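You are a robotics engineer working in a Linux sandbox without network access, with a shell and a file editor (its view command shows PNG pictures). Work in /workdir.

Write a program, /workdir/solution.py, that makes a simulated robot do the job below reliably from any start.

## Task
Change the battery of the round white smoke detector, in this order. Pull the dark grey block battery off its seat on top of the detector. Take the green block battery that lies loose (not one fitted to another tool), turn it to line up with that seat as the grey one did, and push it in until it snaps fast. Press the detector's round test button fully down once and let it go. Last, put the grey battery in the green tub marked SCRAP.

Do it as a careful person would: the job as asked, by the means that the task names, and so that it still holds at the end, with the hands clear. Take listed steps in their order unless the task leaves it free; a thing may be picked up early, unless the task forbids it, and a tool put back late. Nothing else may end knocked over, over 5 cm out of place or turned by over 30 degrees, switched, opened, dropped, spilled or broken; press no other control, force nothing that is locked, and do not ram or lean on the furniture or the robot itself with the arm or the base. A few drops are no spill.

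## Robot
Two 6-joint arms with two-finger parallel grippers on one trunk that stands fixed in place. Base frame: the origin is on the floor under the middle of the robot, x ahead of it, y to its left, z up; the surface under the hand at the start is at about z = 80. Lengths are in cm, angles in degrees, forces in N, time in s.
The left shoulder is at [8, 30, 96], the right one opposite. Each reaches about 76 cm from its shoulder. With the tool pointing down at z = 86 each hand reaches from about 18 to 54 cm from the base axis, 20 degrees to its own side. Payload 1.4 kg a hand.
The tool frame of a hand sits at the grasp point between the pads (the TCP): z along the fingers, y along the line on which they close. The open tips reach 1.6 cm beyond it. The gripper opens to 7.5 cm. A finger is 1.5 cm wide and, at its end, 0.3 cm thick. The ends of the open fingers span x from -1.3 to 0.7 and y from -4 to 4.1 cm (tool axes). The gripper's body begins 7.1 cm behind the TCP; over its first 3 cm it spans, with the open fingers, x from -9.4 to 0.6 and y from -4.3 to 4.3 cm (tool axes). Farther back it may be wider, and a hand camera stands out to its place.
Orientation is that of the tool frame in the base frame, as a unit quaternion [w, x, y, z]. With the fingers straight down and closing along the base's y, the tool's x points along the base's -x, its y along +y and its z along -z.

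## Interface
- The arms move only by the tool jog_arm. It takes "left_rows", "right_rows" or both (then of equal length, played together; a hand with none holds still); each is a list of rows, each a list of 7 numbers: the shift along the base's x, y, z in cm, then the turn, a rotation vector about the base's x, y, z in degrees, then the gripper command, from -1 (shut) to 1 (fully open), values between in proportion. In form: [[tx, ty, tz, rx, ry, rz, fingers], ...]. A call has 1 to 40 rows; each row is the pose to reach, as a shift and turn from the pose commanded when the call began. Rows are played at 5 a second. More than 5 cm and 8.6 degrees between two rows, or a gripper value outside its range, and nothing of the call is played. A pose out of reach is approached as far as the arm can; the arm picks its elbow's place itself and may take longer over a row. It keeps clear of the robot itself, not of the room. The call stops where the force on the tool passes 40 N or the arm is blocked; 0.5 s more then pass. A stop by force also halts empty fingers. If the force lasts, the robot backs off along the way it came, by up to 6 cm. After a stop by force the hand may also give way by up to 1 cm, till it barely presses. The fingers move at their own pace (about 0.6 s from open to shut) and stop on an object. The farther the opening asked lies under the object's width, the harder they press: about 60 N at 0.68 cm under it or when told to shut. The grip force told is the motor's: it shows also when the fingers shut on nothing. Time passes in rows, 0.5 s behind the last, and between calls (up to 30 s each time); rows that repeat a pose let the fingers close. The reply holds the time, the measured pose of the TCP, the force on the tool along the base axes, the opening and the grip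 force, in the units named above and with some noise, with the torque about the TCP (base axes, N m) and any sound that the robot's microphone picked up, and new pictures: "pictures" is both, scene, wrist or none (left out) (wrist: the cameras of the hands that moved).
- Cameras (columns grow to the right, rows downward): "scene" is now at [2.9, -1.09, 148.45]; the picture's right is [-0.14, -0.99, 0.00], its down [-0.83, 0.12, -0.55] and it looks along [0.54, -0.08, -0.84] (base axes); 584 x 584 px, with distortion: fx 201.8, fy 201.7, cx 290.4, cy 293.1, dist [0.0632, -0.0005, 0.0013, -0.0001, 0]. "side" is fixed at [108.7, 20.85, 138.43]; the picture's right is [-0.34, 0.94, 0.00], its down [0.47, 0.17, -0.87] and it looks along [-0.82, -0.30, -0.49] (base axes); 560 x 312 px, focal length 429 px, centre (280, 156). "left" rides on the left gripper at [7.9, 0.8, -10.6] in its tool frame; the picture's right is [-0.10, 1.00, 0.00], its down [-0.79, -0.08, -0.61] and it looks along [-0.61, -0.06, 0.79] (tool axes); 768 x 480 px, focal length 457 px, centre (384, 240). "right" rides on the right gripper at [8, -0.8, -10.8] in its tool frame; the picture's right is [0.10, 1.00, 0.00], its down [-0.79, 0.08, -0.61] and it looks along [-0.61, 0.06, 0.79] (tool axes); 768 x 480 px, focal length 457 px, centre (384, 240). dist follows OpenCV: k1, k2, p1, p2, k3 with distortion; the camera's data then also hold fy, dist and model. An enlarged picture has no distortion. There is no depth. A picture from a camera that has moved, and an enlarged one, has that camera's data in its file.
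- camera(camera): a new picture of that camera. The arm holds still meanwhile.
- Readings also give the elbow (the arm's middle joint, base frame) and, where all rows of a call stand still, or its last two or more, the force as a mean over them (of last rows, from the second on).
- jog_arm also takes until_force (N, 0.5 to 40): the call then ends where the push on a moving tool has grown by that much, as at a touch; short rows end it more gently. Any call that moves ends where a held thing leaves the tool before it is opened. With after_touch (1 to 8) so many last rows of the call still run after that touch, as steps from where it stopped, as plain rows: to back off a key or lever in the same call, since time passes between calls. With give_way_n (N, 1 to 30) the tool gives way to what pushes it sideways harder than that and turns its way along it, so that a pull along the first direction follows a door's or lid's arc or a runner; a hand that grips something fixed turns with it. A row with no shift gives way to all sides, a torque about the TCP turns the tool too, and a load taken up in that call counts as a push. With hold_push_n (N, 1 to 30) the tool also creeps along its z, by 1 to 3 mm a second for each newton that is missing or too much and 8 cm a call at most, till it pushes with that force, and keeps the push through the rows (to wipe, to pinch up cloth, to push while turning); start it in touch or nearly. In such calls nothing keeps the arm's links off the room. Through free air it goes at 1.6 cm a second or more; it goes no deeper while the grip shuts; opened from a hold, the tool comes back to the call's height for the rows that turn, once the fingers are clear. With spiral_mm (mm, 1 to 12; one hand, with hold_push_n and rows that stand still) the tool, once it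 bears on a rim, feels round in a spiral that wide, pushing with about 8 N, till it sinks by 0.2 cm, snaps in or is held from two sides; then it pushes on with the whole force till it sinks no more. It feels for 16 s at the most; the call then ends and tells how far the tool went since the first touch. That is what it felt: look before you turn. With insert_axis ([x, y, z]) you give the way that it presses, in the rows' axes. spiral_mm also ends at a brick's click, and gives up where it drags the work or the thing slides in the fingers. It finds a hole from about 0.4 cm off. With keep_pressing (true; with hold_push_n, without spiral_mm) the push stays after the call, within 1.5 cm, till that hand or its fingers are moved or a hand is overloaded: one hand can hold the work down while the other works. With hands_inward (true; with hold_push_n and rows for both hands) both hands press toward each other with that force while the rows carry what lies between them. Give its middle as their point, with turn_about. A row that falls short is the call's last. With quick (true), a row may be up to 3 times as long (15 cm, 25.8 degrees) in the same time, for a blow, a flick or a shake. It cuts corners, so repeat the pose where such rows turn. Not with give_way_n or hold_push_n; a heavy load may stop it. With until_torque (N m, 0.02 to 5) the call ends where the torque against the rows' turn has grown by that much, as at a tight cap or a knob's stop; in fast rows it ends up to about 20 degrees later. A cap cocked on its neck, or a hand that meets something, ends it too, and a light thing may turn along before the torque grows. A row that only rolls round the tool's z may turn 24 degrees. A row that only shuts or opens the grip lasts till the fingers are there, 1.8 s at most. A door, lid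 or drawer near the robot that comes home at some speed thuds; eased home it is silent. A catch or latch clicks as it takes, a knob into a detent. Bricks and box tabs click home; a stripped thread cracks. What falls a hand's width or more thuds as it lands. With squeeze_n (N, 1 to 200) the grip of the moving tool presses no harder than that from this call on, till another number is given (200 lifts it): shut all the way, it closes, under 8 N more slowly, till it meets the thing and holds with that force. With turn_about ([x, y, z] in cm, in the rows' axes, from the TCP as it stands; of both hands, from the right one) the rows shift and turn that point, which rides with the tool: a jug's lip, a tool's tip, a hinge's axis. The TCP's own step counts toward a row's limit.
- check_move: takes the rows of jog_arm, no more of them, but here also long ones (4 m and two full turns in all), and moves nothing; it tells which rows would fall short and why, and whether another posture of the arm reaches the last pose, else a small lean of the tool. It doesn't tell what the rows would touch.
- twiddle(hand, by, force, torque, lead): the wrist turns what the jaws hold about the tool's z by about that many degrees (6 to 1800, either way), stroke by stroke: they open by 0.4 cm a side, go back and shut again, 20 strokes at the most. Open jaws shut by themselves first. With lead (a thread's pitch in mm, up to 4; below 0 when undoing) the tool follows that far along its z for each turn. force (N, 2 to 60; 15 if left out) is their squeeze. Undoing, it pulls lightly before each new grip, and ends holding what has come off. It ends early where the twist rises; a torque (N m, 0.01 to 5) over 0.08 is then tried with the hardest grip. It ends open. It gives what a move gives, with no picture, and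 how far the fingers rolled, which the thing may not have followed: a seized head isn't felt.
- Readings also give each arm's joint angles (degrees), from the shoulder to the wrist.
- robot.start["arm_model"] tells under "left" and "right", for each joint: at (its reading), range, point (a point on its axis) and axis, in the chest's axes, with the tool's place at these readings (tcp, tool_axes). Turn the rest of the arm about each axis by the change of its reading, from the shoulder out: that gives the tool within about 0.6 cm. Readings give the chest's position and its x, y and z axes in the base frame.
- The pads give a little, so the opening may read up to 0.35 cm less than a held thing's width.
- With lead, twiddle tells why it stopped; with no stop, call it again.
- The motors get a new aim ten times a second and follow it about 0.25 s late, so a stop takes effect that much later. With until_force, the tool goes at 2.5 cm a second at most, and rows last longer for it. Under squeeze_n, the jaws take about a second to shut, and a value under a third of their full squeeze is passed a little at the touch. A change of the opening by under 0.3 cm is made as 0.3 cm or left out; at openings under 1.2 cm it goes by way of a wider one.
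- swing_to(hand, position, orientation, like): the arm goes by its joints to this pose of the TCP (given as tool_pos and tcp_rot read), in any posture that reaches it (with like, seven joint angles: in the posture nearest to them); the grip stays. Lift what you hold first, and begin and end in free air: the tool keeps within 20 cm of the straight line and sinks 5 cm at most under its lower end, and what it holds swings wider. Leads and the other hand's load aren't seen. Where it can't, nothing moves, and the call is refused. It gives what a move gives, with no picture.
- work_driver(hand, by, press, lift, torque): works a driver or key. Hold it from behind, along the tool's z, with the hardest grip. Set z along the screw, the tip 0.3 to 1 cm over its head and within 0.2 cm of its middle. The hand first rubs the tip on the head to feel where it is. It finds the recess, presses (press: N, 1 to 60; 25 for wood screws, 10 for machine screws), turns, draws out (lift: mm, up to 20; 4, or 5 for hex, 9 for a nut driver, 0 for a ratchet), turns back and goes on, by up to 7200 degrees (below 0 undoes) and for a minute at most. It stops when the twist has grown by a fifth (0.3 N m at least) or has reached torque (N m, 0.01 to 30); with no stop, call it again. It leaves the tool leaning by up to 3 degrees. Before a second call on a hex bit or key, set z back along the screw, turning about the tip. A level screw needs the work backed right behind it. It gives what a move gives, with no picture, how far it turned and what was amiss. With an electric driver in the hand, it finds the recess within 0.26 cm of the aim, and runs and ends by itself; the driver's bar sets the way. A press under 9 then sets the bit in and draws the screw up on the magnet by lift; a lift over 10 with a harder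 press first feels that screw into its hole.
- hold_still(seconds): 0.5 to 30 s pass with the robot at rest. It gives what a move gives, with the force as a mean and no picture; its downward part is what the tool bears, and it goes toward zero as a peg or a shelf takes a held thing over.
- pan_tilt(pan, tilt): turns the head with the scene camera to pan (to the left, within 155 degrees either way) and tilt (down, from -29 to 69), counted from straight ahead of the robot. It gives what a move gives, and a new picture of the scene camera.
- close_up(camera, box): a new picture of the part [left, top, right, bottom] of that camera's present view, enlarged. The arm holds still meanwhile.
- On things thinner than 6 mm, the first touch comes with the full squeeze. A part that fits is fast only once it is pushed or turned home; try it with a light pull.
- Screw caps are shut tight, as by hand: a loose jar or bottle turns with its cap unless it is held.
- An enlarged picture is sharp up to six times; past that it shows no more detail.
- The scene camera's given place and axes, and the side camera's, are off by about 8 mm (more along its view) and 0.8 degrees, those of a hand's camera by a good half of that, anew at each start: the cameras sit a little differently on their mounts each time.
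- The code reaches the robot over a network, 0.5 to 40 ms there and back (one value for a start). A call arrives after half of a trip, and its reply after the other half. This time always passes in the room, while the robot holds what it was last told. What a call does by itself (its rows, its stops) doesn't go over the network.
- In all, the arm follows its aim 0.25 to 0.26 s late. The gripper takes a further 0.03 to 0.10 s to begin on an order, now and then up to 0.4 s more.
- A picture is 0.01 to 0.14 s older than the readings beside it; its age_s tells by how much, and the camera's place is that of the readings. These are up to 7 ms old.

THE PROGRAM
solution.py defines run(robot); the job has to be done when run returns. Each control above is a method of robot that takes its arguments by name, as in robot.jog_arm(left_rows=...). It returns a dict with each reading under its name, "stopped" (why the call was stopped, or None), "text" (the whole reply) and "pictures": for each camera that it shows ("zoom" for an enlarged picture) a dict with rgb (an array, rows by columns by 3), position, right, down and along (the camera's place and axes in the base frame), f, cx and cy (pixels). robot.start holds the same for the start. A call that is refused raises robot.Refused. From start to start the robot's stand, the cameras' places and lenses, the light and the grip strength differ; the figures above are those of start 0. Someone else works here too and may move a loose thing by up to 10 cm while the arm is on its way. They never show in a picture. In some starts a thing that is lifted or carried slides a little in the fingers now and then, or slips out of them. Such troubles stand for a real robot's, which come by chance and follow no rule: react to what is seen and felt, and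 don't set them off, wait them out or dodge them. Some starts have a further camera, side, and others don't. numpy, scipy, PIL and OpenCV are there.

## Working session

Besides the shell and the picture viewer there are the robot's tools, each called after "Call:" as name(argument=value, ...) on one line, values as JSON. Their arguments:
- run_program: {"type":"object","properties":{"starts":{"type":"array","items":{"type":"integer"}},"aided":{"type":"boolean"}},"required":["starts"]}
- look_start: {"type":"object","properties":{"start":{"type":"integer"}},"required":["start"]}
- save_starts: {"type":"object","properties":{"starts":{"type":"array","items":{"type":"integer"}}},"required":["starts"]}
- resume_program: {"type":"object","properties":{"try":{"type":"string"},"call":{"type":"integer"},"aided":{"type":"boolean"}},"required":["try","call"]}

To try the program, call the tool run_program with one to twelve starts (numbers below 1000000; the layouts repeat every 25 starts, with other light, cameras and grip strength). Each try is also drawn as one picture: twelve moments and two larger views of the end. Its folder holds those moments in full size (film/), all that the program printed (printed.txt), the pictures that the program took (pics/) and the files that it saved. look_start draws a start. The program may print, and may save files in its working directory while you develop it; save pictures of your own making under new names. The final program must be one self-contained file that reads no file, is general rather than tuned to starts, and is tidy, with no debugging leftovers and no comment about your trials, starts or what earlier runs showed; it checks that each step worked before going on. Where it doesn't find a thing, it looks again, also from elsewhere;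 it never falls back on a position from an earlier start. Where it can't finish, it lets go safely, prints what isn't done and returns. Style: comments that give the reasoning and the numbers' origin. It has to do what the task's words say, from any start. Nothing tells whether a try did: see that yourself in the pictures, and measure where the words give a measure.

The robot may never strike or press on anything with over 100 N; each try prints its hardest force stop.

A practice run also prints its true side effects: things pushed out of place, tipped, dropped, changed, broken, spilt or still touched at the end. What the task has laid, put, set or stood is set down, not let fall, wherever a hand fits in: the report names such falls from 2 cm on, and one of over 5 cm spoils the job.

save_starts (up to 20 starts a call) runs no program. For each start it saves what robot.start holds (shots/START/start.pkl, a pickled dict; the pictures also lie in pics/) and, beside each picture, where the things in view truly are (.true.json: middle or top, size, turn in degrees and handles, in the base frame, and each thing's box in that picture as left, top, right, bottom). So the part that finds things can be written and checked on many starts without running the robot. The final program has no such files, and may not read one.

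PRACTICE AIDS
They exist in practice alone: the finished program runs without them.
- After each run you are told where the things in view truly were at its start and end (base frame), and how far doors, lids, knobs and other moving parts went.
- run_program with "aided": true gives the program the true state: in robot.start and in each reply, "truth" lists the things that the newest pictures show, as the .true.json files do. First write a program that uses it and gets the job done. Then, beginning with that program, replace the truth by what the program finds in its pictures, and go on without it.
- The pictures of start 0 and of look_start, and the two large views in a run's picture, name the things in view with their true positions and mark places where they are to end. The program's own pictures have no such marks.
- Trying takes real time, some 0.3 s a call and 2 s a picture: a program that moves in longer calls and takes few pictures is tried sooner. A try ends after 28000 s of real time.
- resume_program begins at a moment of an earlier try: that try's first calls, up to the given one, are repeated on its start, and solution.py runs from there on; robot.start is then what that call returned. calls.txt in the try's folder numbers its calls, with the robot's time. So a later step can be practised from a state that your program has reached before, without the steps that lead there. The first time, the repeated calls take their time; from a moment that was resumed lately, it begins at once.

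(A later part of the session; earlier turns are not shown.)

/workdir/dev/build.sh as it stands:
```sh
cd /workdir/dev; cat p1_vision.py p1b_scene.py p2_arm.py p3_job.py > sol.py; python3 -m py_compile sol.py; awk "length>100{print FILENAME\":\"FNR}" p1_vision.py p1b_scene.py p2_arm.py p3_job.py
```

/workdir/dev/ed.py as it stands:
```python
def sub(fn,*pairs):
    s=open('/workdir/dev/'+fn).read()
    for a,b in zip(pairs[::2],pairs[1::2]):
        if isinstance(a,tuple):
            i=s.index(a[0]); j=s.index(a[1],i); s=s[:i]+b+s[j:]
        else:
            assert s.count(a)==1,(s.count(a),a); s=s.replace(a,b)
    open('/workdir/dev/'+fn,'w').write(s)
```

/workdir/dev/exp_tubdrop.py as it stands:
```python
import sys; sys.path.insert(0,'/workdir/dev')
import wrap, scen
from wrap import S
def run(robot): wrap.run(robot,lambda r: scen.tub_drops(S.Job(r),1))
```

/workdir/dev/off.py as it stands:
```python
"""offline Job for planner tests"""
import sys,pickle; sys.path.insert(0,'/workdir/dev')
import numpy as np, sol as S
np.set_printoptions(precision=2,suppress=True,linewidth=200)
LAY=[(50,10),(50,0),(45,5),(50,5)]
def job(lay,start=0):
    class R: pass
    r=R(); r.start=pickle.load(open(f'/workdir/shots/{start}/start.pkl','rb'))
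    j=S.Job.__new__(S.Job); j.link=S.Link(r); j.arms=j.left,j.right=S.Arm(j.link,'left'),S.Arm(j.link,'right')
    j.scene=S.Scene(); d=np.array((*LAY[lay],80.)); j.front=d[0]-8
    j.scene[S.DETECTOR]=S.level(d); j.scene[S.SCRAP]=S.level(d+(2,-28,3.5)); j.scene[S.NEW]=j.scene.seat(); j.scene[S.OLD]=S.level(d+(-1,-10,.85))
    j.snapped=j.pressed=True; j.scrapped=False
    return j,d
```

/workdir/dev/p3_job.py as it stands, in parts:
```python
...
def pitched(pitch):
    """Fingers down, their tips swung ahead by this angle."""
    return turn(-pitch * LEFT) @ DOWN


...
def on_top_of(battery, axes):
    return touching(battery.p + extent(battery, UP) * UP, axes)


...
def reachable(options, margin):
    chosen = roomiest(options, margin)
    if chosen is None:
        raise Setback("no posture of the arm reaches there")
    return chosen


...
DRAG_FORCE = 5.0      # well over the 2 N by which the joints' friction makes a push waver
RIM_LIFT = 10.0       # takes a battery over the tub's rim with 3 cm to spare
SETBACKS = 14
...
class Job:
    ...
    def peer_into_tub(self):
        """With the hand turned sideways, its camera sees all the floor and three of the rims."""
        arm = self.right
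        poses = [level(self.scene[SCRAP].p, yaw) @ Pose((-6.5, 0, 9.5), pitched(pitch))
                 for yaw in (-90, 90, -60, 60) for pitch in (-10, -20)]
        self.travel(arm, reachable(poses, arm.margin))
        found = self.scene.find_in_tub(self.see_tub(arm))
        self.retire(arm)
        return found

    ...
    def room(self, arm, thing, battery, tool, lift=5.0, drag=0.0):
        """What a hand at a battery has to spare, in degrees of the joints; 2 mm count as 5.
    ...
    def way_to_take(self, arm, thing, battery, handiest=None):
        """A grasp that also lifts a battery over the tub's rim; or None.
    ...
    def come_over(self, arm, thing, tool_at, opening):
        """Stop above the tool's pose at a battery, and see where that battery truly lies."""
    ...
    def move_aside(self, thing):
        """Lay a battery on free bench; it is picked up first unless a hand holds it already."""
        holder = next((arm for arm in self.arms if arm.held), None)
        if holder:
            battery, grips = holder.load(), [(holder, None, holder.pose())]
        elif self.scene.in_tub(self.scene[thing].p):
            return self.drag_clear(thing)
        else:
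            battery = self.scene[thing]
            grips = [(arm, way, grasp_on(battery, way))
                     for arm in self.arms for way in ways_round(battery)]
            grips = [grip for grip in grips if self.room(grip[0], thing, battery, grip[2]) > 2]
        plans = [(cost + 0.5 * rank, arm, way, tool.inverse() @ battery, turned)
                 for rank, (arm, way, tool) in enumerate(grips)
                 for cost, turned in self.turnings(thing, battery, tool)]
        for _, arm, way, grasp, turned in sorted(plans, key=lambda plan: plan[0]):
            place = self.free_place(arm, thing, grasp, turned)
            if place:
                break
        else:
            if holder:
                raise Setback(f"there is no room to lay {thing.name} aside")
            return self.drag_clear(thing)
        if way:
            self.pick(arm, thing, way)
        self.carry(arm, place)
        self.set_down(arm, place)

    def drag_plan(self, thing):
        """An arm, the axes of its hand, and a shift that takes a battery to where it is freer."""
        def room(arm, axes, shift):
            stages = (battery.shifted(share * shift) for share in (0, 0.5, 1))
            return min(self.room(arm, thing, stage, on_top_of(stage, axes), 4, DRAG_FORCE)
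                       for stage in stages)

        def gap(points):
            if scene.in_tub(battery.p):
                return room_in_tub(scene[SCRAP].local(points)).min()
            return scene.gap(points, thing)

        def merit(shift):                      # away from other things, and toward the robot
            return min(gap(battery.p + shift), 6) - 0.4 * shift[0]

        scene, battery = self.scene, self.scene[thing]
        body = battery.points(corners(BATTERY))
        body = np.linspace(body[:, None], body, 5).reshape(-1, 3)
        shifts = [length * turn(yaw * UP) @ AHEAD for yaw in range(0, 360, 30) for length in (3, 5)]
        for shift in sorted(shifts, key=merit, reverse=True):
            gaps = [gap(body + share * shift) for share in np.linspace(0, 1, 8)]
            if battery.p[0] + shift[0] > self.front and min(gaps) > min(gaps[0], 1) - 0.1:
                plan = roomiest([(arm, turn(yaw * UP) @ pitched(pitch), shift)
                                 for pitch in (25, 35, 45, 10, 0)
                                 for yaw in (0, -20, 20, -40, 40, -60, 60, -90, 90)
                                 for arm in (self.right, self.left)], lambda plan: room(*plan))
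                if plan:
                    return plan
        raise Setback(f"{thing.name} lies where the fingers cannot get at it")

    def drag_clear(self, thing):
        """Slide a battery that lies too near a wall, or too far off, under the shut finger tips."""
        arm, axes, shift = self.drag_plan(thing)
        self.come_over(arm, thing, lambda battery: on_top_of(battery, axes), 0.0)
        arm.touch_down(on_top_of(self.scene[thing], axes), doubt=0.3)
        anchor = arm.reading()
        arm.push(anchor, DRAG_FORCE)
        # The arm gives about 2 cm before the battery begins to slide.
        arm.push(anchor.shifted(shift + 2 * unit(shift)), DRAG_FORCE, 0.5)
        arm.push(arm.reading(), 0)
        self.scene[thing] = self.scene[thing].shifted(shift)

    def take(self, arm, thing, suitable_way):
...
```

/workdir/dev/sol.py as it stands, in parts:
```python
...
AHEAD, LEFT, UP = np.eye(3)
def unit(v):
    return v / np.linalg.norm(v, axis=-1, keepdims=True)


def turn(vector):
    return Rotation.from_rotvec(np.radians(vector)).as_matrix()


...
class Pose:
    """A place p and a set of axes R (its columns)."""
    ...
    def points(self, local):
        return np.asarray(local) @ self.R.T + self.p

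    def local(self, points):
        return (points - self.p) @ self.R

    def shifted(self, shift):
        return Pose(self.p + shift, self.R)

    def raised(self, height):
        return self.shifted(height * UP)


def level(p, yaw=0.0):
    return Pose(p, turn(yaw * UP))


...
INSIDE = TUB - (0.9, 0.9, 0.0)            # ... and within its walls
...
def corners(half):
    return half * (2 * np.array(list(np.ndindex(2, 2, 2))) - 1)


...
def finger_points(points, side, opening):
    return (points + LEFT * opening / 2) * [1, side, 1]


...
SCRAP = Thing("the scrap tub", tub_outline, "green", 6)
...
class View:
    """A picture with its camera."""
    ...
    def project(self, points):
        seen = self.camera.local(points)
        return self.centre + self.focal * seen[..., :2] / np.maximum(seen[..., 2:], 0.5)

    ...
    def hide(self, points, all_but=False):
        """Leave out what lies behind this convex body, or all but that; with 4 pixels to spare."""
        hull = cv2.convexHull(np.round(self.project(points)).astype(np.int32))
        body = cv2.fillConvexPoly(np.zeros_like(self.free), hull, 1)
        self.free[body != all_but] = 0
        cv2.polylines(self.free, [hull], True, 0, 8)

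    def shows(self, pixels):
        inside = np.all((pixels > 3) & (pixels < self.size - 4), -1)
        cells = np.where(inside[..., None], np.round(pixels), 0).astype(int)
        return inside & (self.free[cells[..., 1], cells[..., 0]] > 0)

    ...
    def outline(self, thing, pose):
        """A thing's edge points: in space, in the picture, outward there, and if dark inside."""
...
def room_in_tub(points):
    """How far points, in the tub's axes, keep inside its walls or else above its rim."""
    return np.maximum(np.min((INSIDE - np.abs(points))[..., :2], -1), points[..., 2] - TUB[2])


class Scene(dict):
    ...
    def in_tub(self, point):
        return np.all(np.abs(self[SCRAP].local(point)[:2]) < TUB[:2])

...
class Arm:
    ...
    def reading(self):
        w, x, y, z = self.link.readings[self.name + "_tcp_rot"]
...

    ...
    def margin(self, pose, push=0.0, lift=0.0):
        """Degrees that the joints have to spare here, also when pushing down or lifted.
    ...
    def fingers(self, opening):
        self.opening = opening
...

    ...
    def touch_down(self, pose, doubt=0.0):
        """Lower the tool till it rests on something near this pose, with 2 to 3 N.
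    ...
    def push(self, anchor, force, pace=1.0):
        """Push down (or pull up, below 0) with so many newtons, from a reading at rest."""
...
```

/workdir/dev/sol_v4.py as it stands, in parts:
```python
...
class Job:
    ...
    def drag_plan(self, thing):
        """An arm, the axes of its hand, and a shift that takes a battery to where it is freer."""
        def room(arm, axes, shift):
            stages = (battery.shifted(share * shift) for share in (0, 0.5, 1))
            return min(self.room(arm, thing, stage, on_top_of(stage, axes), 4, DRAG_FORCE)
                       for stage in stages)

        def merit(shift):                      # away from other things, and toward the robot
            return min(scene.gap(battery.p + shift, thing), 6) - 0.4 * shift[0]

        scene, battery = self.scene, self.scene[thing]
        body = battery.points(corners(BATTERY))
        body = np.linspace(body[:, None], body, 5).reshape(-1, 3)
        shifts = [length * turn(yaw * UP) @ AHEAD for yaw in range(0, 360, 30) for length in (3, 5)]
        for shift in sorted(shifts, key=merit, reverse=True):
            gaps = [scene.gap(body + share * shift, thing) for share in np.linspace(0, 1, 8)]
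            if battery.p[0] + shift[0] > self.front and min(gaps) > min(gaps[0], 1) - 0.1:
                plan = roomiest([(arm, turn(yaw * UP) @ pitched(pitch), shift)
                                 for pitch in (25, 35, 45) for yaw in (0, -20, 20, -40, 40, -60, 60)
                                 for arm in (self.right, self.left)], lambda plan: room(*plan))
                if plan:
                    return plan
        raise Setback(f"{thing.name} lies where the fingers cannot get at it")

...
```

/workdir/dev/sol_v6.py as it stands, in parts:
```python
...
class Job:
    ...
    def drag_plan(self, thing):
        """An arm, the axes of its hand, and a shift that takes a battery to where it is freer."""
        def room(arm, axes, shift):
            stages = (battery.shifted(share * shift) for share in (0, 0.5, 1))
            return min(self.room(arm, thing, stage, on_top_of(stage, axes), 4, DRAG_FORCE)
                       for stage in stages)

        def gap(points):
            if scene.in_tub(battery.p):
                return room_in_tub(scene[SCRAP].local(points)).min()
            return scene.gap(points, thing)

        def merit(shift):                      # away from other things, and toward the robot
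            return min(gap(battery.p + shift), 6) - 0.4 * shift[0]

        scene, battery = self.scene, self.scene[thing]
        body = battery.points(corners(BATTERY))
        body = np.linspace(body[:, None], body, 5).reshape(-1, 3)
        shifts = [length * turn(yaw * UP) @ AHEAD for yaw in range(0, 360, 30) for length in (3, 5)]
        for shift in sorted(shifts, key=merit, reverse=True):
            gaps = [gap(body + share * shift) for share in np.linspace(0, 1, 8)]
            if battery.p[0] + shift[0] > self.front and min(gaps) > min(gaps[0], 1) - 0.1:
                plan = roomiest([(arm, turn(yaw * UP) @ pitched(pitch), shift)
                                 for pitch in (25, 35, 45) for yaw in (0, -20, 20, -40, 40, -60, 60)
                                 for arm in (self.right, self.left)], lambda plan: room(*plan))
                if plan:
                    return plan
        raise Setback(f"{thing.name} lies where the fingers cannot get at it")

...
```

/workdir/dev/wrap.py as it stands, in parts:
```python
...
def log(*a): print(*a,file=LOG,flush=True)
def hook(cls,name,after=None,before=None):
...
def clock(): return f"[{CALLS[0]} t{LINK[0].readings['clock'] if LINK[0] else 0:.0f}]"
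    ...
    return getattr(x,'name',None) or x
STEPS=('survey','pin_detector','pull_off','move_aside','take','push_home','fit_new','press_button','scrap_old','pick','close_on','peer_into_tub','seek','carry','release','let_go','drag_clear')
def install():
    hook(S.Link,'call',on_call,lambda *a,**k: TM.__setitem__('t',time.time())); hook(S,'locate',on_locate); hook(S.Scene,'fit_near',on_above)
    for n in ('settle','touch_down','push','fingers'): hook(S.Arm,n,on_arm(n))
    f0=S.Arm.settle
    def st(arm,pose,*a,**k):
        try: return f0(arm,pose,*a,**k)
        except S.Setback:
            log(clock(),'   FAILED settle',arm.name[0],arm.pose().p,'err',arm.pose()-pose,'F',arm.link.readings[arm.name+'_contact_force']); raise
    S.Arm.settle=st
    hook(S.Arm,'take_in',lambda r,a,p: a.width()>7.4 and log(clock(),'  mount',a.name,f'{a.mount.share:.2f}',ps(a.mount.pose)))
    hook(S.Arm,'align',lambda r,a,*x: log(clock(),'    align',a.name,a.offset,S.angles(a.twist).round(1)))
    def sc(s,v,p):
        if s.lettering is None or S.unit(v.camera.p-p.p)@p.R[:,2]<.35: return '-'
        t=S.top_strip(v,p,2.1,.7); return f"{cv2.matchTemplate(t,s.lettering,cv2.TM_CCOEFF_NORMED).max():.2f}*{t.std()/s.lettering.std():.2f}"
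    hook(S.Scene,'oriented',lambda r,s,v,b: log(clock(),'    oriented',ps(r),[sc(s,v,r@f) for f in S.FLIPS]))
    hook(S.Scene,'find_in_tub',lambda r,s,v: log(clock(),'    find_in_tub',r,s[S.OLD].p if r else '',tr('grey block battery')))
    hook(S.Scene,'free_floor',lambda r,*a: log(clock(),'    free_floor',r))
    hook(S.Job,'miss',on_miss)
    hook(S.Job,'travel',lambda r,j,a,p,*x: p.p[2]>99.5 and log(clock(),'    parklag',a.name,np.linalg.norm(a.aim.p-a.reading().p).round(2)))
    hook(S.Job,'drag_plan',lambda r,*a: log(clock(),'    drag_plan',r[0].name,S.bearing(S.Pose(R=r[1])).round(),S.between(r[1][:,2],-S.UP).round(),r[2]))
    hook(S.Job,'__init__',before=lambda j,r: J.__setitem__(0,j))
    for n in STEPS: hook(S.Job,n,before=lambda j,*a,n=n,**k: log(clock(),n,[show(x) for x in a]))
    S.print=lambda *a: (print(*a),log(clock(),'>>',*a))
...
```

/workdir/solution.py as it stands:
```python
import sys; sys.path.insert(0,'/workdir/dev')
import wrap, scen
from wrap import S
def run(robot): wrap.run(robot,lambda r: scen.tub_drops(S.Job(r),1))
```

```bash
cd /workdir/dev; cat > t19.py <<'E'
"""offline: viewpoints into the tub"""
from off import *
import cv2
def vis(j,arm,tool):
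    w=arm.whole; v=S.View(np.zeros((480,768,3),np.uint8),tool@w.camera,w.focal,w.centre)
    for side in (-1,1):
        for part in (S.FINGER[1:],np.r_[S.FINGER[[0,1,5]],S.FINGER_ROOT]): v.hide(tool.points(S.finger_points(part,side,7.5)))
    v.hide(tool.points(S.RACKS))
    T=j.scene[S.SCRAP]; rim=v.shows(v.outline(S.SCRAP,T)[1]).mean()
    v.hide(T.points(S.corners(S.INSIDE)[1::2]),all_but=True)
    x,y=np.meshgrid(np.linspace(-6.1,6.1,25),np.linspace(-9.1,9.1,37))
    f=[v.shows(v.project(T.points(np.dstack([x,y,0*x+h-3.5])))).mean() for h in (.3,2)]
    return rim,*f,v.camera.p[2]-80
J=[job(l)[0] for l in (0,1,2,3)]
res=[]
for yaw in (-90,-75,-60,0,60,75,90):
  for pitch in (0,-10,-20,-30,-40):
    for back in (-9,-7.5,-6,-4.5,-3,-1.5,0,1.5,3):
      for h in (9.5,12,15,18):
       for near in (0,1.5,3):
        j=J[0]; f=lambda j:(S.level(j.scene[S.SCRAP].p-(near,0,0),yaw)@S.Pose((back,0,h),S.pitched(pitch)))
        r=vis(j,j.right,f(j))
        if r[1]+r[2]>1.6 and r[0]>.36:
            m=[jj.right.margin(f(jj)) for jj in J]
            res.append((round(r[1]+r[2],2),yaw,pitch,back,h,near,np.round(r,2),np.round(m,1)))
res.sort(key=lambda r:-r[0])
for r in [r for r in res if min(r[7])>2][:25]: print(r)
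print()
for r in [r for r in res if r[1:6]==(-90,-10,-6,9.5,0)]: print(r)
E
time python3 t19.py
```

```text
(np.float64(1.99), -90, -20, -4.5, 12, 0, array([ 0.4 ,  1.  ,  0.99, 28.35]), array([ 7.4,  3.5, 13.5,  6.8]))
(np.float64(1.99), -90, -20, -4.5, 12, 1.5, array([ 0.44,  1.  ,  0.99, 28.35]), array([ 9.5,  7.1, 14.8,  9.7]))
(np.float64(1.99), -90, -20, -3, 12, 0, array([ 0.41,  1.  ,  0.99, 28.35]), array([ 7.5,  2.2, 13.4,  5.9]))
(np.float64(1.99), -90, -20, -3, 12, 1.5, array([ 0.48,  1.  ,  0.99, 28.35]), array([ 9.6,  5.9, 14.8,  9.4]))
(np.float64(1.98), -90, -30, -1.5, 12, 1.5, array([ 0.45,  1.  ,  0.98, 28.82]), array([10.8,  4. , 15.2, 10. ]))
(np.float64(1.96), -90, -10, -3, 12, 1.5, array([ 0.54,  0.98,  0.98, 27.48]), array([ 6.4,  4.9, 14. ,  6.3]))
(np.float64(1.96), -90, -20, -4.5, 15, 3, array([ 0.64,  0.99,  0.97, 31.35]), array([ 8. ,  2.7, 12.9,  5.9]))
(np.float64(1.94), -90, -10, -4.5, 12, 1.5, array([ 0.69,  0.97,  0.97, 27.48]), array([ 6.1,  5.4, 13.9,  6.4]))
(np.float64(1.94), -90, -20, -4.5, 9.5, 0, array([ 0.41,  0.99,  0.95, 25.85]), array([ 9. ,  8.7, 14.6,  9.2]))
(np.float64(1.94), -90, -20, -3, 9.5, 1.5, array([ 0.36,  0.98,  0.96, 25.85]), array([11. , 10.3, 15.9, 11. ]))
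(np.float64(1.93), -90, -10, -4.5, 9.5, 0, array([ 0.4 ,  0.97,  0.96, 24.98]), array([ 7.2,  8.1, 13.8,  8.1]))
(np.float64(1.92), -90, -20, 0, 12, 1.5, array([ 0.49,  0.97,  0.95, 28.35]), array([ 9.7,  3.2, 14.5,  7.4]))
(np.float64(1.92), -75, -10, -3, 12, 3, array([ 0.68,  0.97,  0.95, 27.48]), array([ 3.9,  2.5, 11.9,  3.8]))
(np.float64(1.91), -90, -10, -4.5, 9.5, 1.5, array([ 0.43,  0.96,  0.95, 24.98]), array([ 9.3, 10.2, 15.1, 10.1]))
(np.float64(1.91), -90, -20, -6, 12, 1.5, array([ 0.39,  0.97,  0.94, 28.35]), array([ 9.3,  8.1, 14.8,  9.7]))
(np.float64(1.91), -90, -20, -4.5, 9.5, 1.5, array([ 0.4 ,  0.98,  0.93, 25.85]), array([10.9, 10.6, 15.9, 11.1]))
(np.float64(1.91), -90, -30, -3, 12, 0, array([ 0.41,  0.97,  0.94, 28.82]), array([ 9. ,  2.4, 14. ,  8.4]))
(np.float64(1.91), -75, -10, -4.5, 9.5, 1.5, array([ 0.4 ,  0.96,  0.95, 24.98]), array([ 7.2,  6.6, 14.2,  7.6]))
(np.float64(1.9), -90, -20, -6, 15, 3, array([ 0.58,  0.96,  0.94, 31.35]), array([ 8.4,  3.8, 13.8,  6.6]))
(np.float64(1.9), -90, -30, -3, 12, 1.5, array([ 0.39,  0.97,  0.93, 28.82]), array([10.9,  6. , 15.4, 10.4]))
(np.float64(1.9), -75, -10, -3, 9.5, 3, array([ 0.44,  0.95,  0.94, 24.98]), array([ 9.7,  8.5, 15.3,  9.8]))
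(np.float64(1.89), -90, -10, -6, 12, 1.5, array([ 0.5 ,  0.95,  0.94, 27.48]), array([ 5.7,  5.9, 13.8,  6.5]))
(np.float64(1.89), -90, -10, -3, 12, 3, array([ 0.66,  0.95,  0.94, 27.48]), array([ 9.6,  7.9, 15.3,  9.3]))
(np.float64(1.89), -90, -20, -1.5, 12, 3, array([ 0.49,  0.95,  0.93, 28.35]), array([11.4,  7.6, 15.9, 11.2]))
(np.float64(1.89), -75, -20, -1.5, 9.5, 3, array([ 0.41,  0.95,  0.94, 25.85]), array([ 8.7,  2.6, 14.6,  6.3]))

(np.float64(1.84), -90, -10, -6, 9.5, 0, array([ 0.39,  0.91,  0.93, 24.98]), array([ 6.7,  8.2, 13.7,  7.9]))
real	1m38.278s
user	1m28.806s
sys	0m8.366s
```

```bash
cd /workdir/dev; cp sol.py sol_v7.py; for f in p1_vision p1b_scene p2_arm p3_job; do cp $f.py /tmp/$f.v7; done; cat > /tmp/e.py <<'E'
from ed import sub
sub('p3_job.py',
'''        poses = [level(self.scene[SCRAP].p, yaw) @ Pose((-6.5, 0, 9.5), pitched(pitch))
                 for yaw in (-90, 90, -60, 60) for pitch in (-10, -20)]
''',
'''        poses = [level(self.scene[SCRAP].p - 1.5 * AHEAD, yaw) @ Pose((-3.5, 0, 12), pitched(pitch))
                 for yaw in (-90, 90, -60, 60) for pitch in (-15, -22)]
''',
'''            return self.drag_clear(thing)
        else:
            battery = self.scene[thing]
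''',
'''            return self.pry_clear(thing)
        else:
            battery = self.scene[thing]
''',
'''        def gap(points):
            if scene.in_tub(battery.p):
                return room_in_tub(scene[SCRAP].local(points)).min()
            return scene.gap(points, thing)

        def merit(shift):                      # away from other things, and toward the robot
            return min(gap(battery.p + shift), 6) - 0.4 * shift[0]
''',
'''        def merit(shift):                      # away from other things, and toward the robot
            return min(scene.gap(battery.p + shift, thing), 6) - 0.4 * shift[0]
''',
'''            gaps = [gap(body + share * shift) for share in np.linspace(0, 1, 8)]
''',
'''            gaps = [scene.gap(body + share * shift, thing) for share in np.linspace(0, 1, 8)]
''',
'''                                 for pitch in (25, 35, 45, 10, 0)
                                 for yaw in (0, -20, 20, -40, 40, -60, 60, -90, 90)
''',
'''                                 for pitch in (25, 35, 45) for yaw in (0, -20, 20, -40, 40, -60, 60)
''',
'''    def drag_clear(self, thing):
        """Slide a battery that lies too near a wall, or too far off, under the shut finger tips."""
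        arm, axes, shift = self.drag_plan(thing)
        self.come_over(arm, thing, lambda battery: on_top_of(battery, axes), 0.0)
        arm.touch_down(on_top_of(self.scene[thing], axes), doubt=0.3)
        anchor = arm.reading()
        arm.push(anchor, DRAG_FORCE)
        # The arm gives about 2 cm before the battery begins to slide.
        arm.push(anchor.shifted(shift + 2 * unit(shift)), DRAG_FORCE, 0.5)
        arm.push(arm.reading(), 0)
        self.scene[thing] = self.scene[thing].shifted(shift)
''',
'''    def bear_on(self, arm, thing, axes):
        """Press the shut finger tips on a battery's top; gives the reading at the touch."""
        self.come_over(arm, thing, lambda battery: on_top_of(battery, axes), 0.0)
        arm.touch_down(on_top_of(self.scene[thing], axes), doubt=0.3)
        anchor = arm.reading()
        arm.push(anchor, DRAG_FORCE)
        return anchor

    def drag_clear(self, thing):
        """Slide a battery that lies too near something, or too far off, over the bench."""
        arm, axes, shift = self.drag_plan(thing)
        anchor = self.bear_on(arm, thing, axes)
        # The arm gives about 2 cm before the battery begins to slide.
        arm.push(anchor.shifted(shift + 2 * unit(shift)), DRAG_FORCE, 0.5)
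        arm.push(arm.reading(), 0)
        self.scene[thing] = self.scene[thing].shifted(shift)

    def pry_plan(self, thing):
        """The axes of the right hand, leaning away from the wall that a battery lies nearest."""
        arm, tub, battery = self.right, self.scene[SCRAP], self.scene[thing]
        spot = tub.local(battery.p)[:2]
        walls = [np.sign(spot[k]) * tub.R[:, k] for k in np.argsort(INSIDE[:2] - np.abs(spot))]
        options = [turn(TAPER * np.cross(wall, UP) ) @ turn(yaw * UP)
                   @ np.c_[np.cross(wall, UP), wall, UP] @ pitched(pitch)
                   for wall in walls for yaw in (0, 180, 25, -25, 155, -155)
                   for pitch in (25, 10, 35, 0, 45)]
        return reachable(options, lambda axes: self.room(arm, thing, battery,
                                                         on_top_of(battery, axes), 8, DRAG_FORCE))

    def pry_clear(self, thing):
        """Slide a battery away from the tub's wall by opening the fingers on its top.

        A drag would take the light tub along. So the lower finger draws the battery while the
        upper one holds the wall back.
        """
        arm = self.right
        self.bear_on(arm, thing, self.pry_plan(thing))
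        arm.fingers(5.5)
        arm.push(arm.reading().raised(0.5), 0)
        arm.fingers(3.5)                       # or it would rub on the wall as it rises
''',
'''RIM_LIFT = 10.0 ''','''TAPER = 18.0          # the slope of a finger's back
RIM_LIFT = 10.0 ''')
E
PYTHONPATH=. python3 /tmp/e.py; sh build.sh
python3 - <<'E'
s=open('/workdir/dev/wrap.py').read()
s=s.replace("'let_go','drag_clear')","'let_go','drag_clear','pry_clear')")
s=s.replace("    hook(S.Job,'__init__'","    hook(S.Job,'pry_plan',lambda r,*a: log(clock(),'    pry_plan y',r[:,1],'z',r[:,2]))\n    hook(S.Job,'__init__'")
open('/workdir/dev/wrap.py','w').write(s)
E
cat > t16.py <<'E'
"""offline: map of the tub: . grasp, 1/2/3 pries then grasp, X nothing"""
from off import *
from multiprocessing import Pool
def one(a):
    lay,yaw,x=a; j,d=job(lay); row=''
    for y in (8.3,7.8,6.8,5,3,0,-3,-5,-6.8,-7.8,-8.3):
        b=S.level(d+(2+x,-28+y,1.15),yaw); j.scene[S.OLD]=b
        if S.room_in_tub(j.scene[S.SCRAP].local(b.points(S.corners(S.BATTERY)))).min()<-.05: row+=' '; continue
        for n in range(4):
            j.scene[S.OLD]=b
            if j.way_to_take(j.right,S.OLD,b): row+='.123'[n]; break
            try: ax=j.pry_plan(S.OLD)
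            except S.Setback: row+='XYZW'[n]; break
            y_=ax[:,1]*-np.sign(ax[2,1]); b=b.shifted(3*S.unit(y_*[1,1,0]))
        else: row+='L'
    return row
if __name__=='__main__':
  xs=(4.9,3.9,2,0,-2,-3.9,-4.9)
  with Pool() as p:
    for yaw in (0,45,90):
        R=p.map(one,[(lay,yaw,x) for x in xs for lay in (0,1,2)])
        print('yaw',yaw)
        for i,x in enumerate(xs): print(f'{x:4.1f}',*R[3*i:3*i+3],sep=' | ',flush=True)
E
time python3 t16.py
```

```text
yaw 0
 4.9 |             |             |            
 3.9 |  11.....11  |  11.....11  |  11.....11 
 2.0 |  11.....11  |  11.....11  |  11.....11 
 0.0 |  .........  |  .........  |  ......... 
-2.0 |  11.....11  |  11.....11  |  11.....11 
-3.9 |  11.....11  |  11.....11  |  11.....11 
-4.9 |             |             |            
yaw 45
 4.9 |             |             |            
 3.9 |             |             |            
 2.0 |   1.....1   |   1.....1   |   1.....1  
 0.0 |   1.....1   |   1.....1   |   1.....1  
-2.0 |   1.....1   |   1.....1   |   1.....1  
-3.9 |             |             |            
-4.9 |             |             |            
yaw 90
 4.9 |   1111111   |   1111111   |   1111111  
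 3.9 |   11...11   |   11...11   |   11...11  
 2.0 |   .......   |   .......   |   .......  
 0.0 |   .......   |   .......   |   .......  
-2.0 |   .......   |   .......   |   .......  
-3.9 |   11...11   |   11...11   |   11...11  
-4.9 |   11...11   |   11...11   |   11...11  
real	0m17.349s
user	0m31.755s
sys	0m1.140s
```

```bash
cd /workdir; cp dev/exp_tubdrop.py solution.py
```

```text
(no output)
```

Call:
run_program(starts=[83,84,86,87], aided=true)

```text
start 83: the program ran to its end; ended at 226 s after 167 calls; force stops 0; side effects: old cell was dropped, not set down; grey block battery was let fall 8 cm into its place; picture: runs/063_start83/film.png
truly, at the start (base frame, cm): smoke detector middle [50.0, 10.0, 81.5], turned 0.0 degrees; smoke detector test button middle [50.0, 7.8, 83.4], slid to -0.0 (shut 0.0, open 0.4); grey block battery middle [50.0, 12.0, 83.9], turned 0.0 degrees; green offcut tub middle [52.0, -18.0, 83.5], turned -90.0 degrees; green block battery middle [50.0, 23.0, 80.8], turned 0.0 degrees; pipe offcut middle [49.2, -21.0, 81.1], turned -81.0 degrees; pipe offcut middle [52.2, -20.9, 81.1], turned -63.0 degrees; pipe offcut middle [49.2, -14.0, 81.1], turned -90.0 degrees; pipe offcut middle [52.2, -13.9, 81.1], turned -72.0 degrees; pipe offcut middle [55.2, -13.9, 81.1], turned -54.0 degrees; oak moulding middle [67.0, -39.0, 84.0], turned -90.0 degrees; middle screw head middle [68.0, 37.0, 86.6], turned to -0.0 degrees (shut 0.0, open 360.0); fixing batten middle [68.0, 37.0, 82.2], turned -90.0 degrees; skirting sample middle [67.5, -16.0, 85.9], turned -90.0 degrees; proud nail middle [68.0, 12.0, 87.3], slid to 0.0 (shut 0.0, open 1.6); stud offcut middle [68.0, 12.0, 83.1], turned -90.0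 degrees
truly, at the end (base frame, cm): smoke detector middle [50.2, 10.3, 81.5], turned 1.0 degrees; smoke detector test button middle [50.2, 8.1, 83.4], slid to -0.0 (shut 0.0, open 0.4); grey block battery middle [55.3, -19.7, 81.2], turned 91.0 degrees; green offcut tub middle [53.6, -18.7, 83.5], turned -88.0 degrees; pipe offcut middle [49.0, -22.0, 81.2], turned -78.0 degrees; green block battery middle [50.0, 23.0, 80.8], turned 0.0 degrees; pipe offcut middle [51.9, -20.4, 81.2], turned -66.0 degrees; pipe offcut middle [50.0, -14.7, 81.2], turned -88.0 degrees; pipe offcut middle [53.0, -14.6, 81.1], turned -71.0 degrees; middle screw head middle [68.0, 37.0, 86.6], turned to -0.0 degrees (shut 0.0, open 360.0); middle screw middle [68.0, 37.0, 85.3], slid to -0.0 (shut 0.0, open 2.2); pipe offcut middle [56.1, -14.4, 81.2], turned -52.0 degrees; oak moulding middle [67.0, -39.0, 84.0], turned -90.0 degrees; fixing batten middle [68.0, 37.0, 82.2], turned -90.0 degrees; sunk screw head middle [68.0, 27.0, 84.4], turned to -0.0 degrees (shut 0.0, open 360.0); skirting sample middle [67.5, -16.0, 85.9], turned -90.0 degrees
truly, parts that move: smoke detector test button slides from 0 (shut) to 4 (open) mm: -0 at the start, -0 to -0 on the way, -0 at the end; middle screw head turns from 0 (shut) to 360 (open) degrees: -0 at the start, -0 to -0 on the way, -0 at the end; proud nail slides from 0 (shut) to 16 (open) mm: 0 at the start, 0 to 0 on the way, 0 at the end; glue gun switch turns from -8 (shut) to 8 (open) degrees: -8 at the start, -8 to -8 on the way, -8 at the end; left screw head turns from 0 (shut) to 360 (open) degrees: -0 at the start, -0 to -0 on the way, -0 at the end; sunk screw head turns from 0 (shut) to 360 (open) degrees: -0 at the start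, -0 to -0 on the way, -0 at the end; middle screw slides from 0 (shut) to 22 (open) mm: -0 at the start, -0 to -0 on the way, -0 at the end; left screw slides from 0 (shut) to 22 (open) mm: -0 at the start, -0 to -0 on the way, -0 at the end
--- DROPPED at 1.7 0.0 [55.5, -25.5, 81.2] y21.0 t180
setback: the grey battery is not where it was
--- OK [55.3, -19.7, 81.2] y91.0 t180

start 84: the program ran to its end; ended at 469 s after 354 calls; force stops 0; side effects: old cell was dropped, not set down; grey block battery was let fall 8 cm into its place; picture: runs/063_start84/film.png
truly, at the start (base frame, cm): smoke detector middle [50.0, 0.0, 81.5], turned 0.0 degrees; smoke detector test button middle [50.0, -2.2, 83.4], slid to -0.0 (shut 0.0, open 0.4); grey block battery middle [50.0, 2.0, 83.9], turned 0.0 degrees; green offcut tub middle [52.0, -28.0, 83.5], turned -90.0 degrees; pipe offcut middle [49.2, -31.0, 81.1], turned -81.0 degrees; pipe offcut middle [49.2, -24.0, 81.1], turned -90.0 degrees; pipe offcut middle [52.2, -30.9, 81.1], turned -63.0 degrees; pipe offcut middle [52.2, -23.9, 81.1], turned -72.0 degrees; pipe offcut middle [55.2, -23.9, 81.1], turned -54.0 degrees; green block battery middle [50.0, 13.0, 80.8], turned 0.0 degrees; fixing batten middle [68.0, 27.0, 82.2], turned -90.0 degrees; skirting sample middle [67.5, -26.0, 85.9], turned -90.0 degrees; oak moulding middle [67.0, -49.0, 84.0], turned -90.0 degrees; proud nail middle [68.0, 2.0, 87.3], slid to 0.0 (shut 0.0, open 1.6); stud offcut middle [68.0, 2.0, 83.1], turned -90.0 degrees; dowel joint block middle [81.0, -30.0, 82.0], turned -90.0 degrees
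truly, at the end (base frame, cm): smoke detector middle [50.0, 0.0, 81.5], turned 0.0 degrees; smoke detector test button middle [50.0, -2.2, 83.4], slid to -0.0 (shut 0.0, open 0.4); grey block battery middle [50.5, -17.8, 81.2], turned -5.0 degrees; green offcut tub middle [52.0, -23.9, 83.5], turned -91.0 degrees; pipe offcut middle [51.5, -21.7, 81.1], turned -68.0 degrees; pipe offcut middle [47.9, -21.7, 81.2], turned -83.0 degrees; pipe offcut middle [54.6, -21.4, 81.2], turned -54.0 degrees; pipe offcut middle [49.0, -27.7, 81.2], turned -82.0 degrees; pipe offcut middle [51.6, -28.2, 81.2], turned -64.0 degrees; skirting sample middle [67.5, -26.0, 85.9], turned -90.0 degrees; stud offcut middle [68.0, 2.0, 83.1], turned -90.0 degrees; proud nail middle [68.0, 2.0, 87.3], slid to 0.0 (shut 0.0, open 1.6); dark floorboard offcut middle [80.0, -12.0, 81.1], turned -90.0 degrees; green block battery middle [50.0, 13.0, 80.8], turned 0.0 degrees; oak moulding middle [67.0, -49.0, 84.0], turned -90.0 degrees; sunk screw head middle [68.0, 17.0, 84.4], turned to -0.0 degrees (shut 0.0, open 360.0)
truly, parts that move: smoke detector test button slides from 0 (shut) to 4 (open) mm: -0 at the start, -0 to -0 on the way, -0 at the end; proud nail slides from 0 (shut) to 16 (open) mm: 0 at the start, 0 to 0 on the way, 0 at the end; left screw head turns from 0 (shut) to 360 (open) degrees: -0 at the start, -0 to -0 on the way, -0 at the end; middle screw head turns from 0 (shut) to 360 (open) degrees: -0 at the start, -0 to -0 on the way, -0 at the end; sunk screw head turns from 0 (shut) to 360 (open) degrees: -0 at the start, -0 to -0 on the way, -0 at the end; middle screw slides from 0 (shut) to 22 (open) mm: -0 at the start, -0 to -0 on the way, -0 at the end;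 left screw slides from 0 (shut) to 22 (open) mm: -0 at the start, -0 to -0 on the way, -0 at the end; fluted dowel slides from 0 (shut) to 25 (open) mm: 0 at the start, 0 to 0 on the way, 0 at the end
--- DROPPED at -1.7 7.0 [50.2, -20.2, 81.7] y0.0 t90
setback: the grey battery is not where it was
setback: the grey battery is not where it was
setback: the right hand does not get to its place
setback: the right arm does not reach that far
setback: the right hand finds nothing to rest on
setback: the grey battery is not where it was
setback: the grey battery is not where it was
setback: the right hand does not get to its place
GAVE UP

start 86: the program ran to its end; ended at 174 s after 134 calls; force stops 0; side effects: old cell was dropped, not set down; grey block battery was let fall 9 cm into its place; picture: runs/063_start86/film.png
truly, at the start (base frame, cm): smoke detector middle [50.0, 5.0, 81.5], turned 0.0 degrees; smoke detector test button middle [50.0, 2.8, 83.4], slid to -0.0 (shut 0.0, open 0.4); grey block battery middle [50.0, 7.0, 83.9], turned 0.0 degrees; green offcut tub middle [52.0, -23.0, 83.5], turned -90.0 degrees; pipe offcut middle [49.2, -26.0, 81.1], turned -81.0 degrees; pipe offcut middle [52.2, -25.9, 81.1], turned -63.0 degrees; pipe offcut middle [49.2, -19.0, 81.1], turned -90.0 degrees; green block battery middle [50.0, 18.0, 80.8], turned 0.0 degrees; pipe offcut middle [52.2, -18.9, 81.1], turned -72.0 degrees; pipe offcut middle [55.2, -18.9, 81.1], turned -54.0 degrees; fixing batten middle [68.0, 32.0, 82.2], turned -90.0 degrees; skirting sample middle [67.5, -21.0, 85.9], turned -90.0 degrees; oak moulding middle [67.0, -44.0, 84.0], turned -90.0 degrees; stud offcut middle [68.0, 7.0, 83.1], turned -90.0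 degrees; claw hammer middle [80.8, 26.3, 81.6], turned -90.0 degrees; fluted dowel middle [81.0, -25.0, 85.2], slid to 0.0 (shut 0.0, open 2.5)
truly, at the end (base frame, cm): smoke detector middle [50.0, 5.0, 81.5], turned 0.0 degrees; smoke detector test button middle [50.0, 2.8, 83.4], slid to -0.0 (shut 0.0, open 0.4); grey block battery middle [53.7, -24.1, 81.7], turned 89.0 degrees; green offcut tub middle [52.0, -23.0, 83.5], turned -90.0 degrees; pipe offcut middle [49.2, -26.0, 81.2], turned -81.0 degrees; pipe offcut middle [51.5, -26.4, 81.2], turned -63.0 degrees; pipe offcut middle [49.2, -19.0, 81.2], turned -90.0 degrees; pipe offcut middle [52.1, -18.4, 81.1], turned -71.0 degrees; green block battery middle [50.0, 18.0, 80.8], turned 0.0 degrees; pipe offcut middle [56.9, -17.3, 81.2], turned -66.0 degrees; middle screw head middle [68.0, 32.0, 86.6], turned to -0.0 degrees (shut 0.0, open 360.0); middle screw middle [68.0, 32.0, 85.3], slid to -0.0 (shut 0.0, open 2.2); oak moulding middle [67.0, -44.0, 84.0], turned -90.0 degrees; fixing batten middle [68.0, 32.0, 82.2], turned -90.0 degrees; sunk screw head middle [68.0, 22.0, 84.4], turned to -0.0 degrees (shut 0.0, open 360.0); skirting sample middle [67.5, -21.0, 85.9], turned -90.0 degrees
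truly, parts that move: smoke detector test button slides from 0 (shut) to 4 (open) mm: -0 at the start, -0 to -0 on the way, -0 at the end; fluted dowel slides from 0 (shut) to 25 (open) mm: 0 at the start, 0 to 0 on the way, 0 at the end; left screw head turns from 0 (shut) to 360 (open) degrees: -0 at the start, -0 to -0 on the way, -0 at the end; middle screw head turns from 0 (shut) to 360 (open) degrees: -0 at the start, -0 to -0 on the way, -0 at the end; sunk screw head turns from 0 (shut) to 360 (open) degrees: -0 at the start, -0 to -0 on the way, -0 at the end; middle screw slides from 0 (shut) to 22 (open) mm: -0 at the start, -0 to -0 on the way, -0 at the end; proud nail slides from 0 (shut) to 16 (open) mm: 0 at the start, 0 to 0 on the way, 0 at the end; left screw slides from 0 (shut) to 22 (open) mm: -0 at the start, -0 to -0 on the way, -0 at the end
setback: the grey battery is not where it was
--- DROPPED at 2.9 0.0 [54.7, -25.0, 81.7] y92.0 t90
setback: the grey battery lies otherwise than expected
setback: the grey battery lies otherwise than expected
--- OK [53.7, -24.1, 81.7] y89.0 t90

start 87: the program ran to its end; ended at 280 s after 198 calls; force stops 0; side effects: old cell was dropped, not set down; grey block battery was let fall 9 cm into its place; picture: runs/063_start87/film.png
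truly, at the start (base frame, cm): smoke detector middle [50.0, 10.0, 81.5], turned 0.0 degrees; smoke detector test button middle [50.0, 7.8, 83.4], slid to -0.0 (shut 0.0, open 0.4); grey block battery middle [50.0, 12.0, 83.9], turned 0.0 degrees; green offcut tub middle [52.0, -18.0, 83.5], turned -90.0 degrees; pipe offcut middle [49.2, -21.0, 81.1], turned -81.0 degrees; green block battery middle [50.0, 23.0, 80.8], turned 0.0 degrees; pipe offcut middle [52.2, -20.9, 81.1], turned -63.0 degrees; pipe offcut middle [49.2, -14.0, 81.1], turned -90.0 degrees; pipe offcut middle [52.2, -13.9, 81.1], turned -72.0 degrees; pipe offcut middle [55.2, -13.9, 81.1], turned -54.0 degrees; oak moulding middle [67.0, -39.0, 84.0], turned -90.0 degrees; fixing batten middle [68.0, 37.0, 82.2], turned -90.0 degrees; skirting sample middle [67.5, -16.0, 85.9], turned -90.0 degrees; stud offcut middle [68.0, 12.0, 83.1], turned -90.0 degrees; claw hammer middle [80.8, 31.3, 81.6], turned -90.0 degrees; fluted dowel middle [81.0, -20.0, 85.2], slid to 0.0 (shut 0.0, open 2.5)
truly, at the end (base frame, cm): smoke detector middle [50.1, 10.1, 81.5], turned 0.0 degrees; smoke detector test button middle [50.1, 7.9, 83.4], slid to -0.0 (shut 0.0, open 0.4); grey block battery middle [50.4, -9.1, 81.9], turned 3.0 degrees; green offcut tub middle [51.9, -16.3, 83.5], turned -90.0 degrees; pipe offcut middle [48.4, -12.9, 81.1], turned -91.0 degrees; pipe offcut middle [49.1, -19.6, 81.2], turned -81.0 degrees; pipe offcut middle [52.2, -12.7, 81.1], turned -72.0 degrees; pipe offcut middle [51.9, -19.6, 81.2], turned -63.0 degrees; pipe offcut middle [54.9, -12.7, 81.2], turned -54.0 degrees; green block battery middle [50.0, 23.0, 80.8], turned 0.0 degrees; middle screw head middle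 [68.0, 37.0, 86.6], turned to -0.0 degrees (shut 0.0, open 360.0); middle screw middle [68.0, 37.0, 85.3], slid to -0.0 (shut 0.0, open 2.2); fixing batten middle [68.0, 37.0, 82.2], turned -90.0 degrees; skirting sample middle [67.5, -16.0, 85.9], turned -90.0 degrees; sunk screw head middle [68.0, 27.0, 84.4], turned to -0.0 degrees (shut 0.0, open 360.0)
truly, parts that move: smoke detector test button slides from 0 (shut) to 4 (open) mm: -0 at the start, -0 to -0 on the way, -0 at the end; fluted dowel slides from 0 (shut) to 25 (open) mm: 0 at the start, 0 to 0 on the way, 0 at the end; glue gun trigger slides from 0 (shut) to 12 (open) mm: -0 at the start, -0 to -0 on the way, -0 at the end; middle screw head turns from 0 (shut) to 360 (open) degrees: -0 at the start, -0 to -0 on the way, -0 at the end; left screw head turns from 0 (shut) to 360 (open) degrees: -0 at the start, -0 to -0 on the way, -0 at the end; sunk screw head turns from 0 (shut) to 360 (open) degrees: -0 at the start, -0 to -0 on the way, -0 at the end; middle screw slides from 0 (shut) to 22 (open) mm: -0 at the start, -0 to -0 on the way, -0 at the end; proud nail slides from 0 (shut) to 16 (open) mm: 0 at the start, 0 to 0 on the way, 0 at the end
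--- DROPPED at -1.5 6.4 [50.4, -9.2, 81.7] y1.0 t90
setback: the grey battery is not where it was
setback: the grey battery is not where it was
setback: the grey battery is not where it was
setback: the grey battery is not where it was
setback: the grey battery is not where it was
setback: the grey battery is not where it was
setback: the grey battery is not where it was
setback: the grey battery lies otherwise than expected
GAVE UP
```

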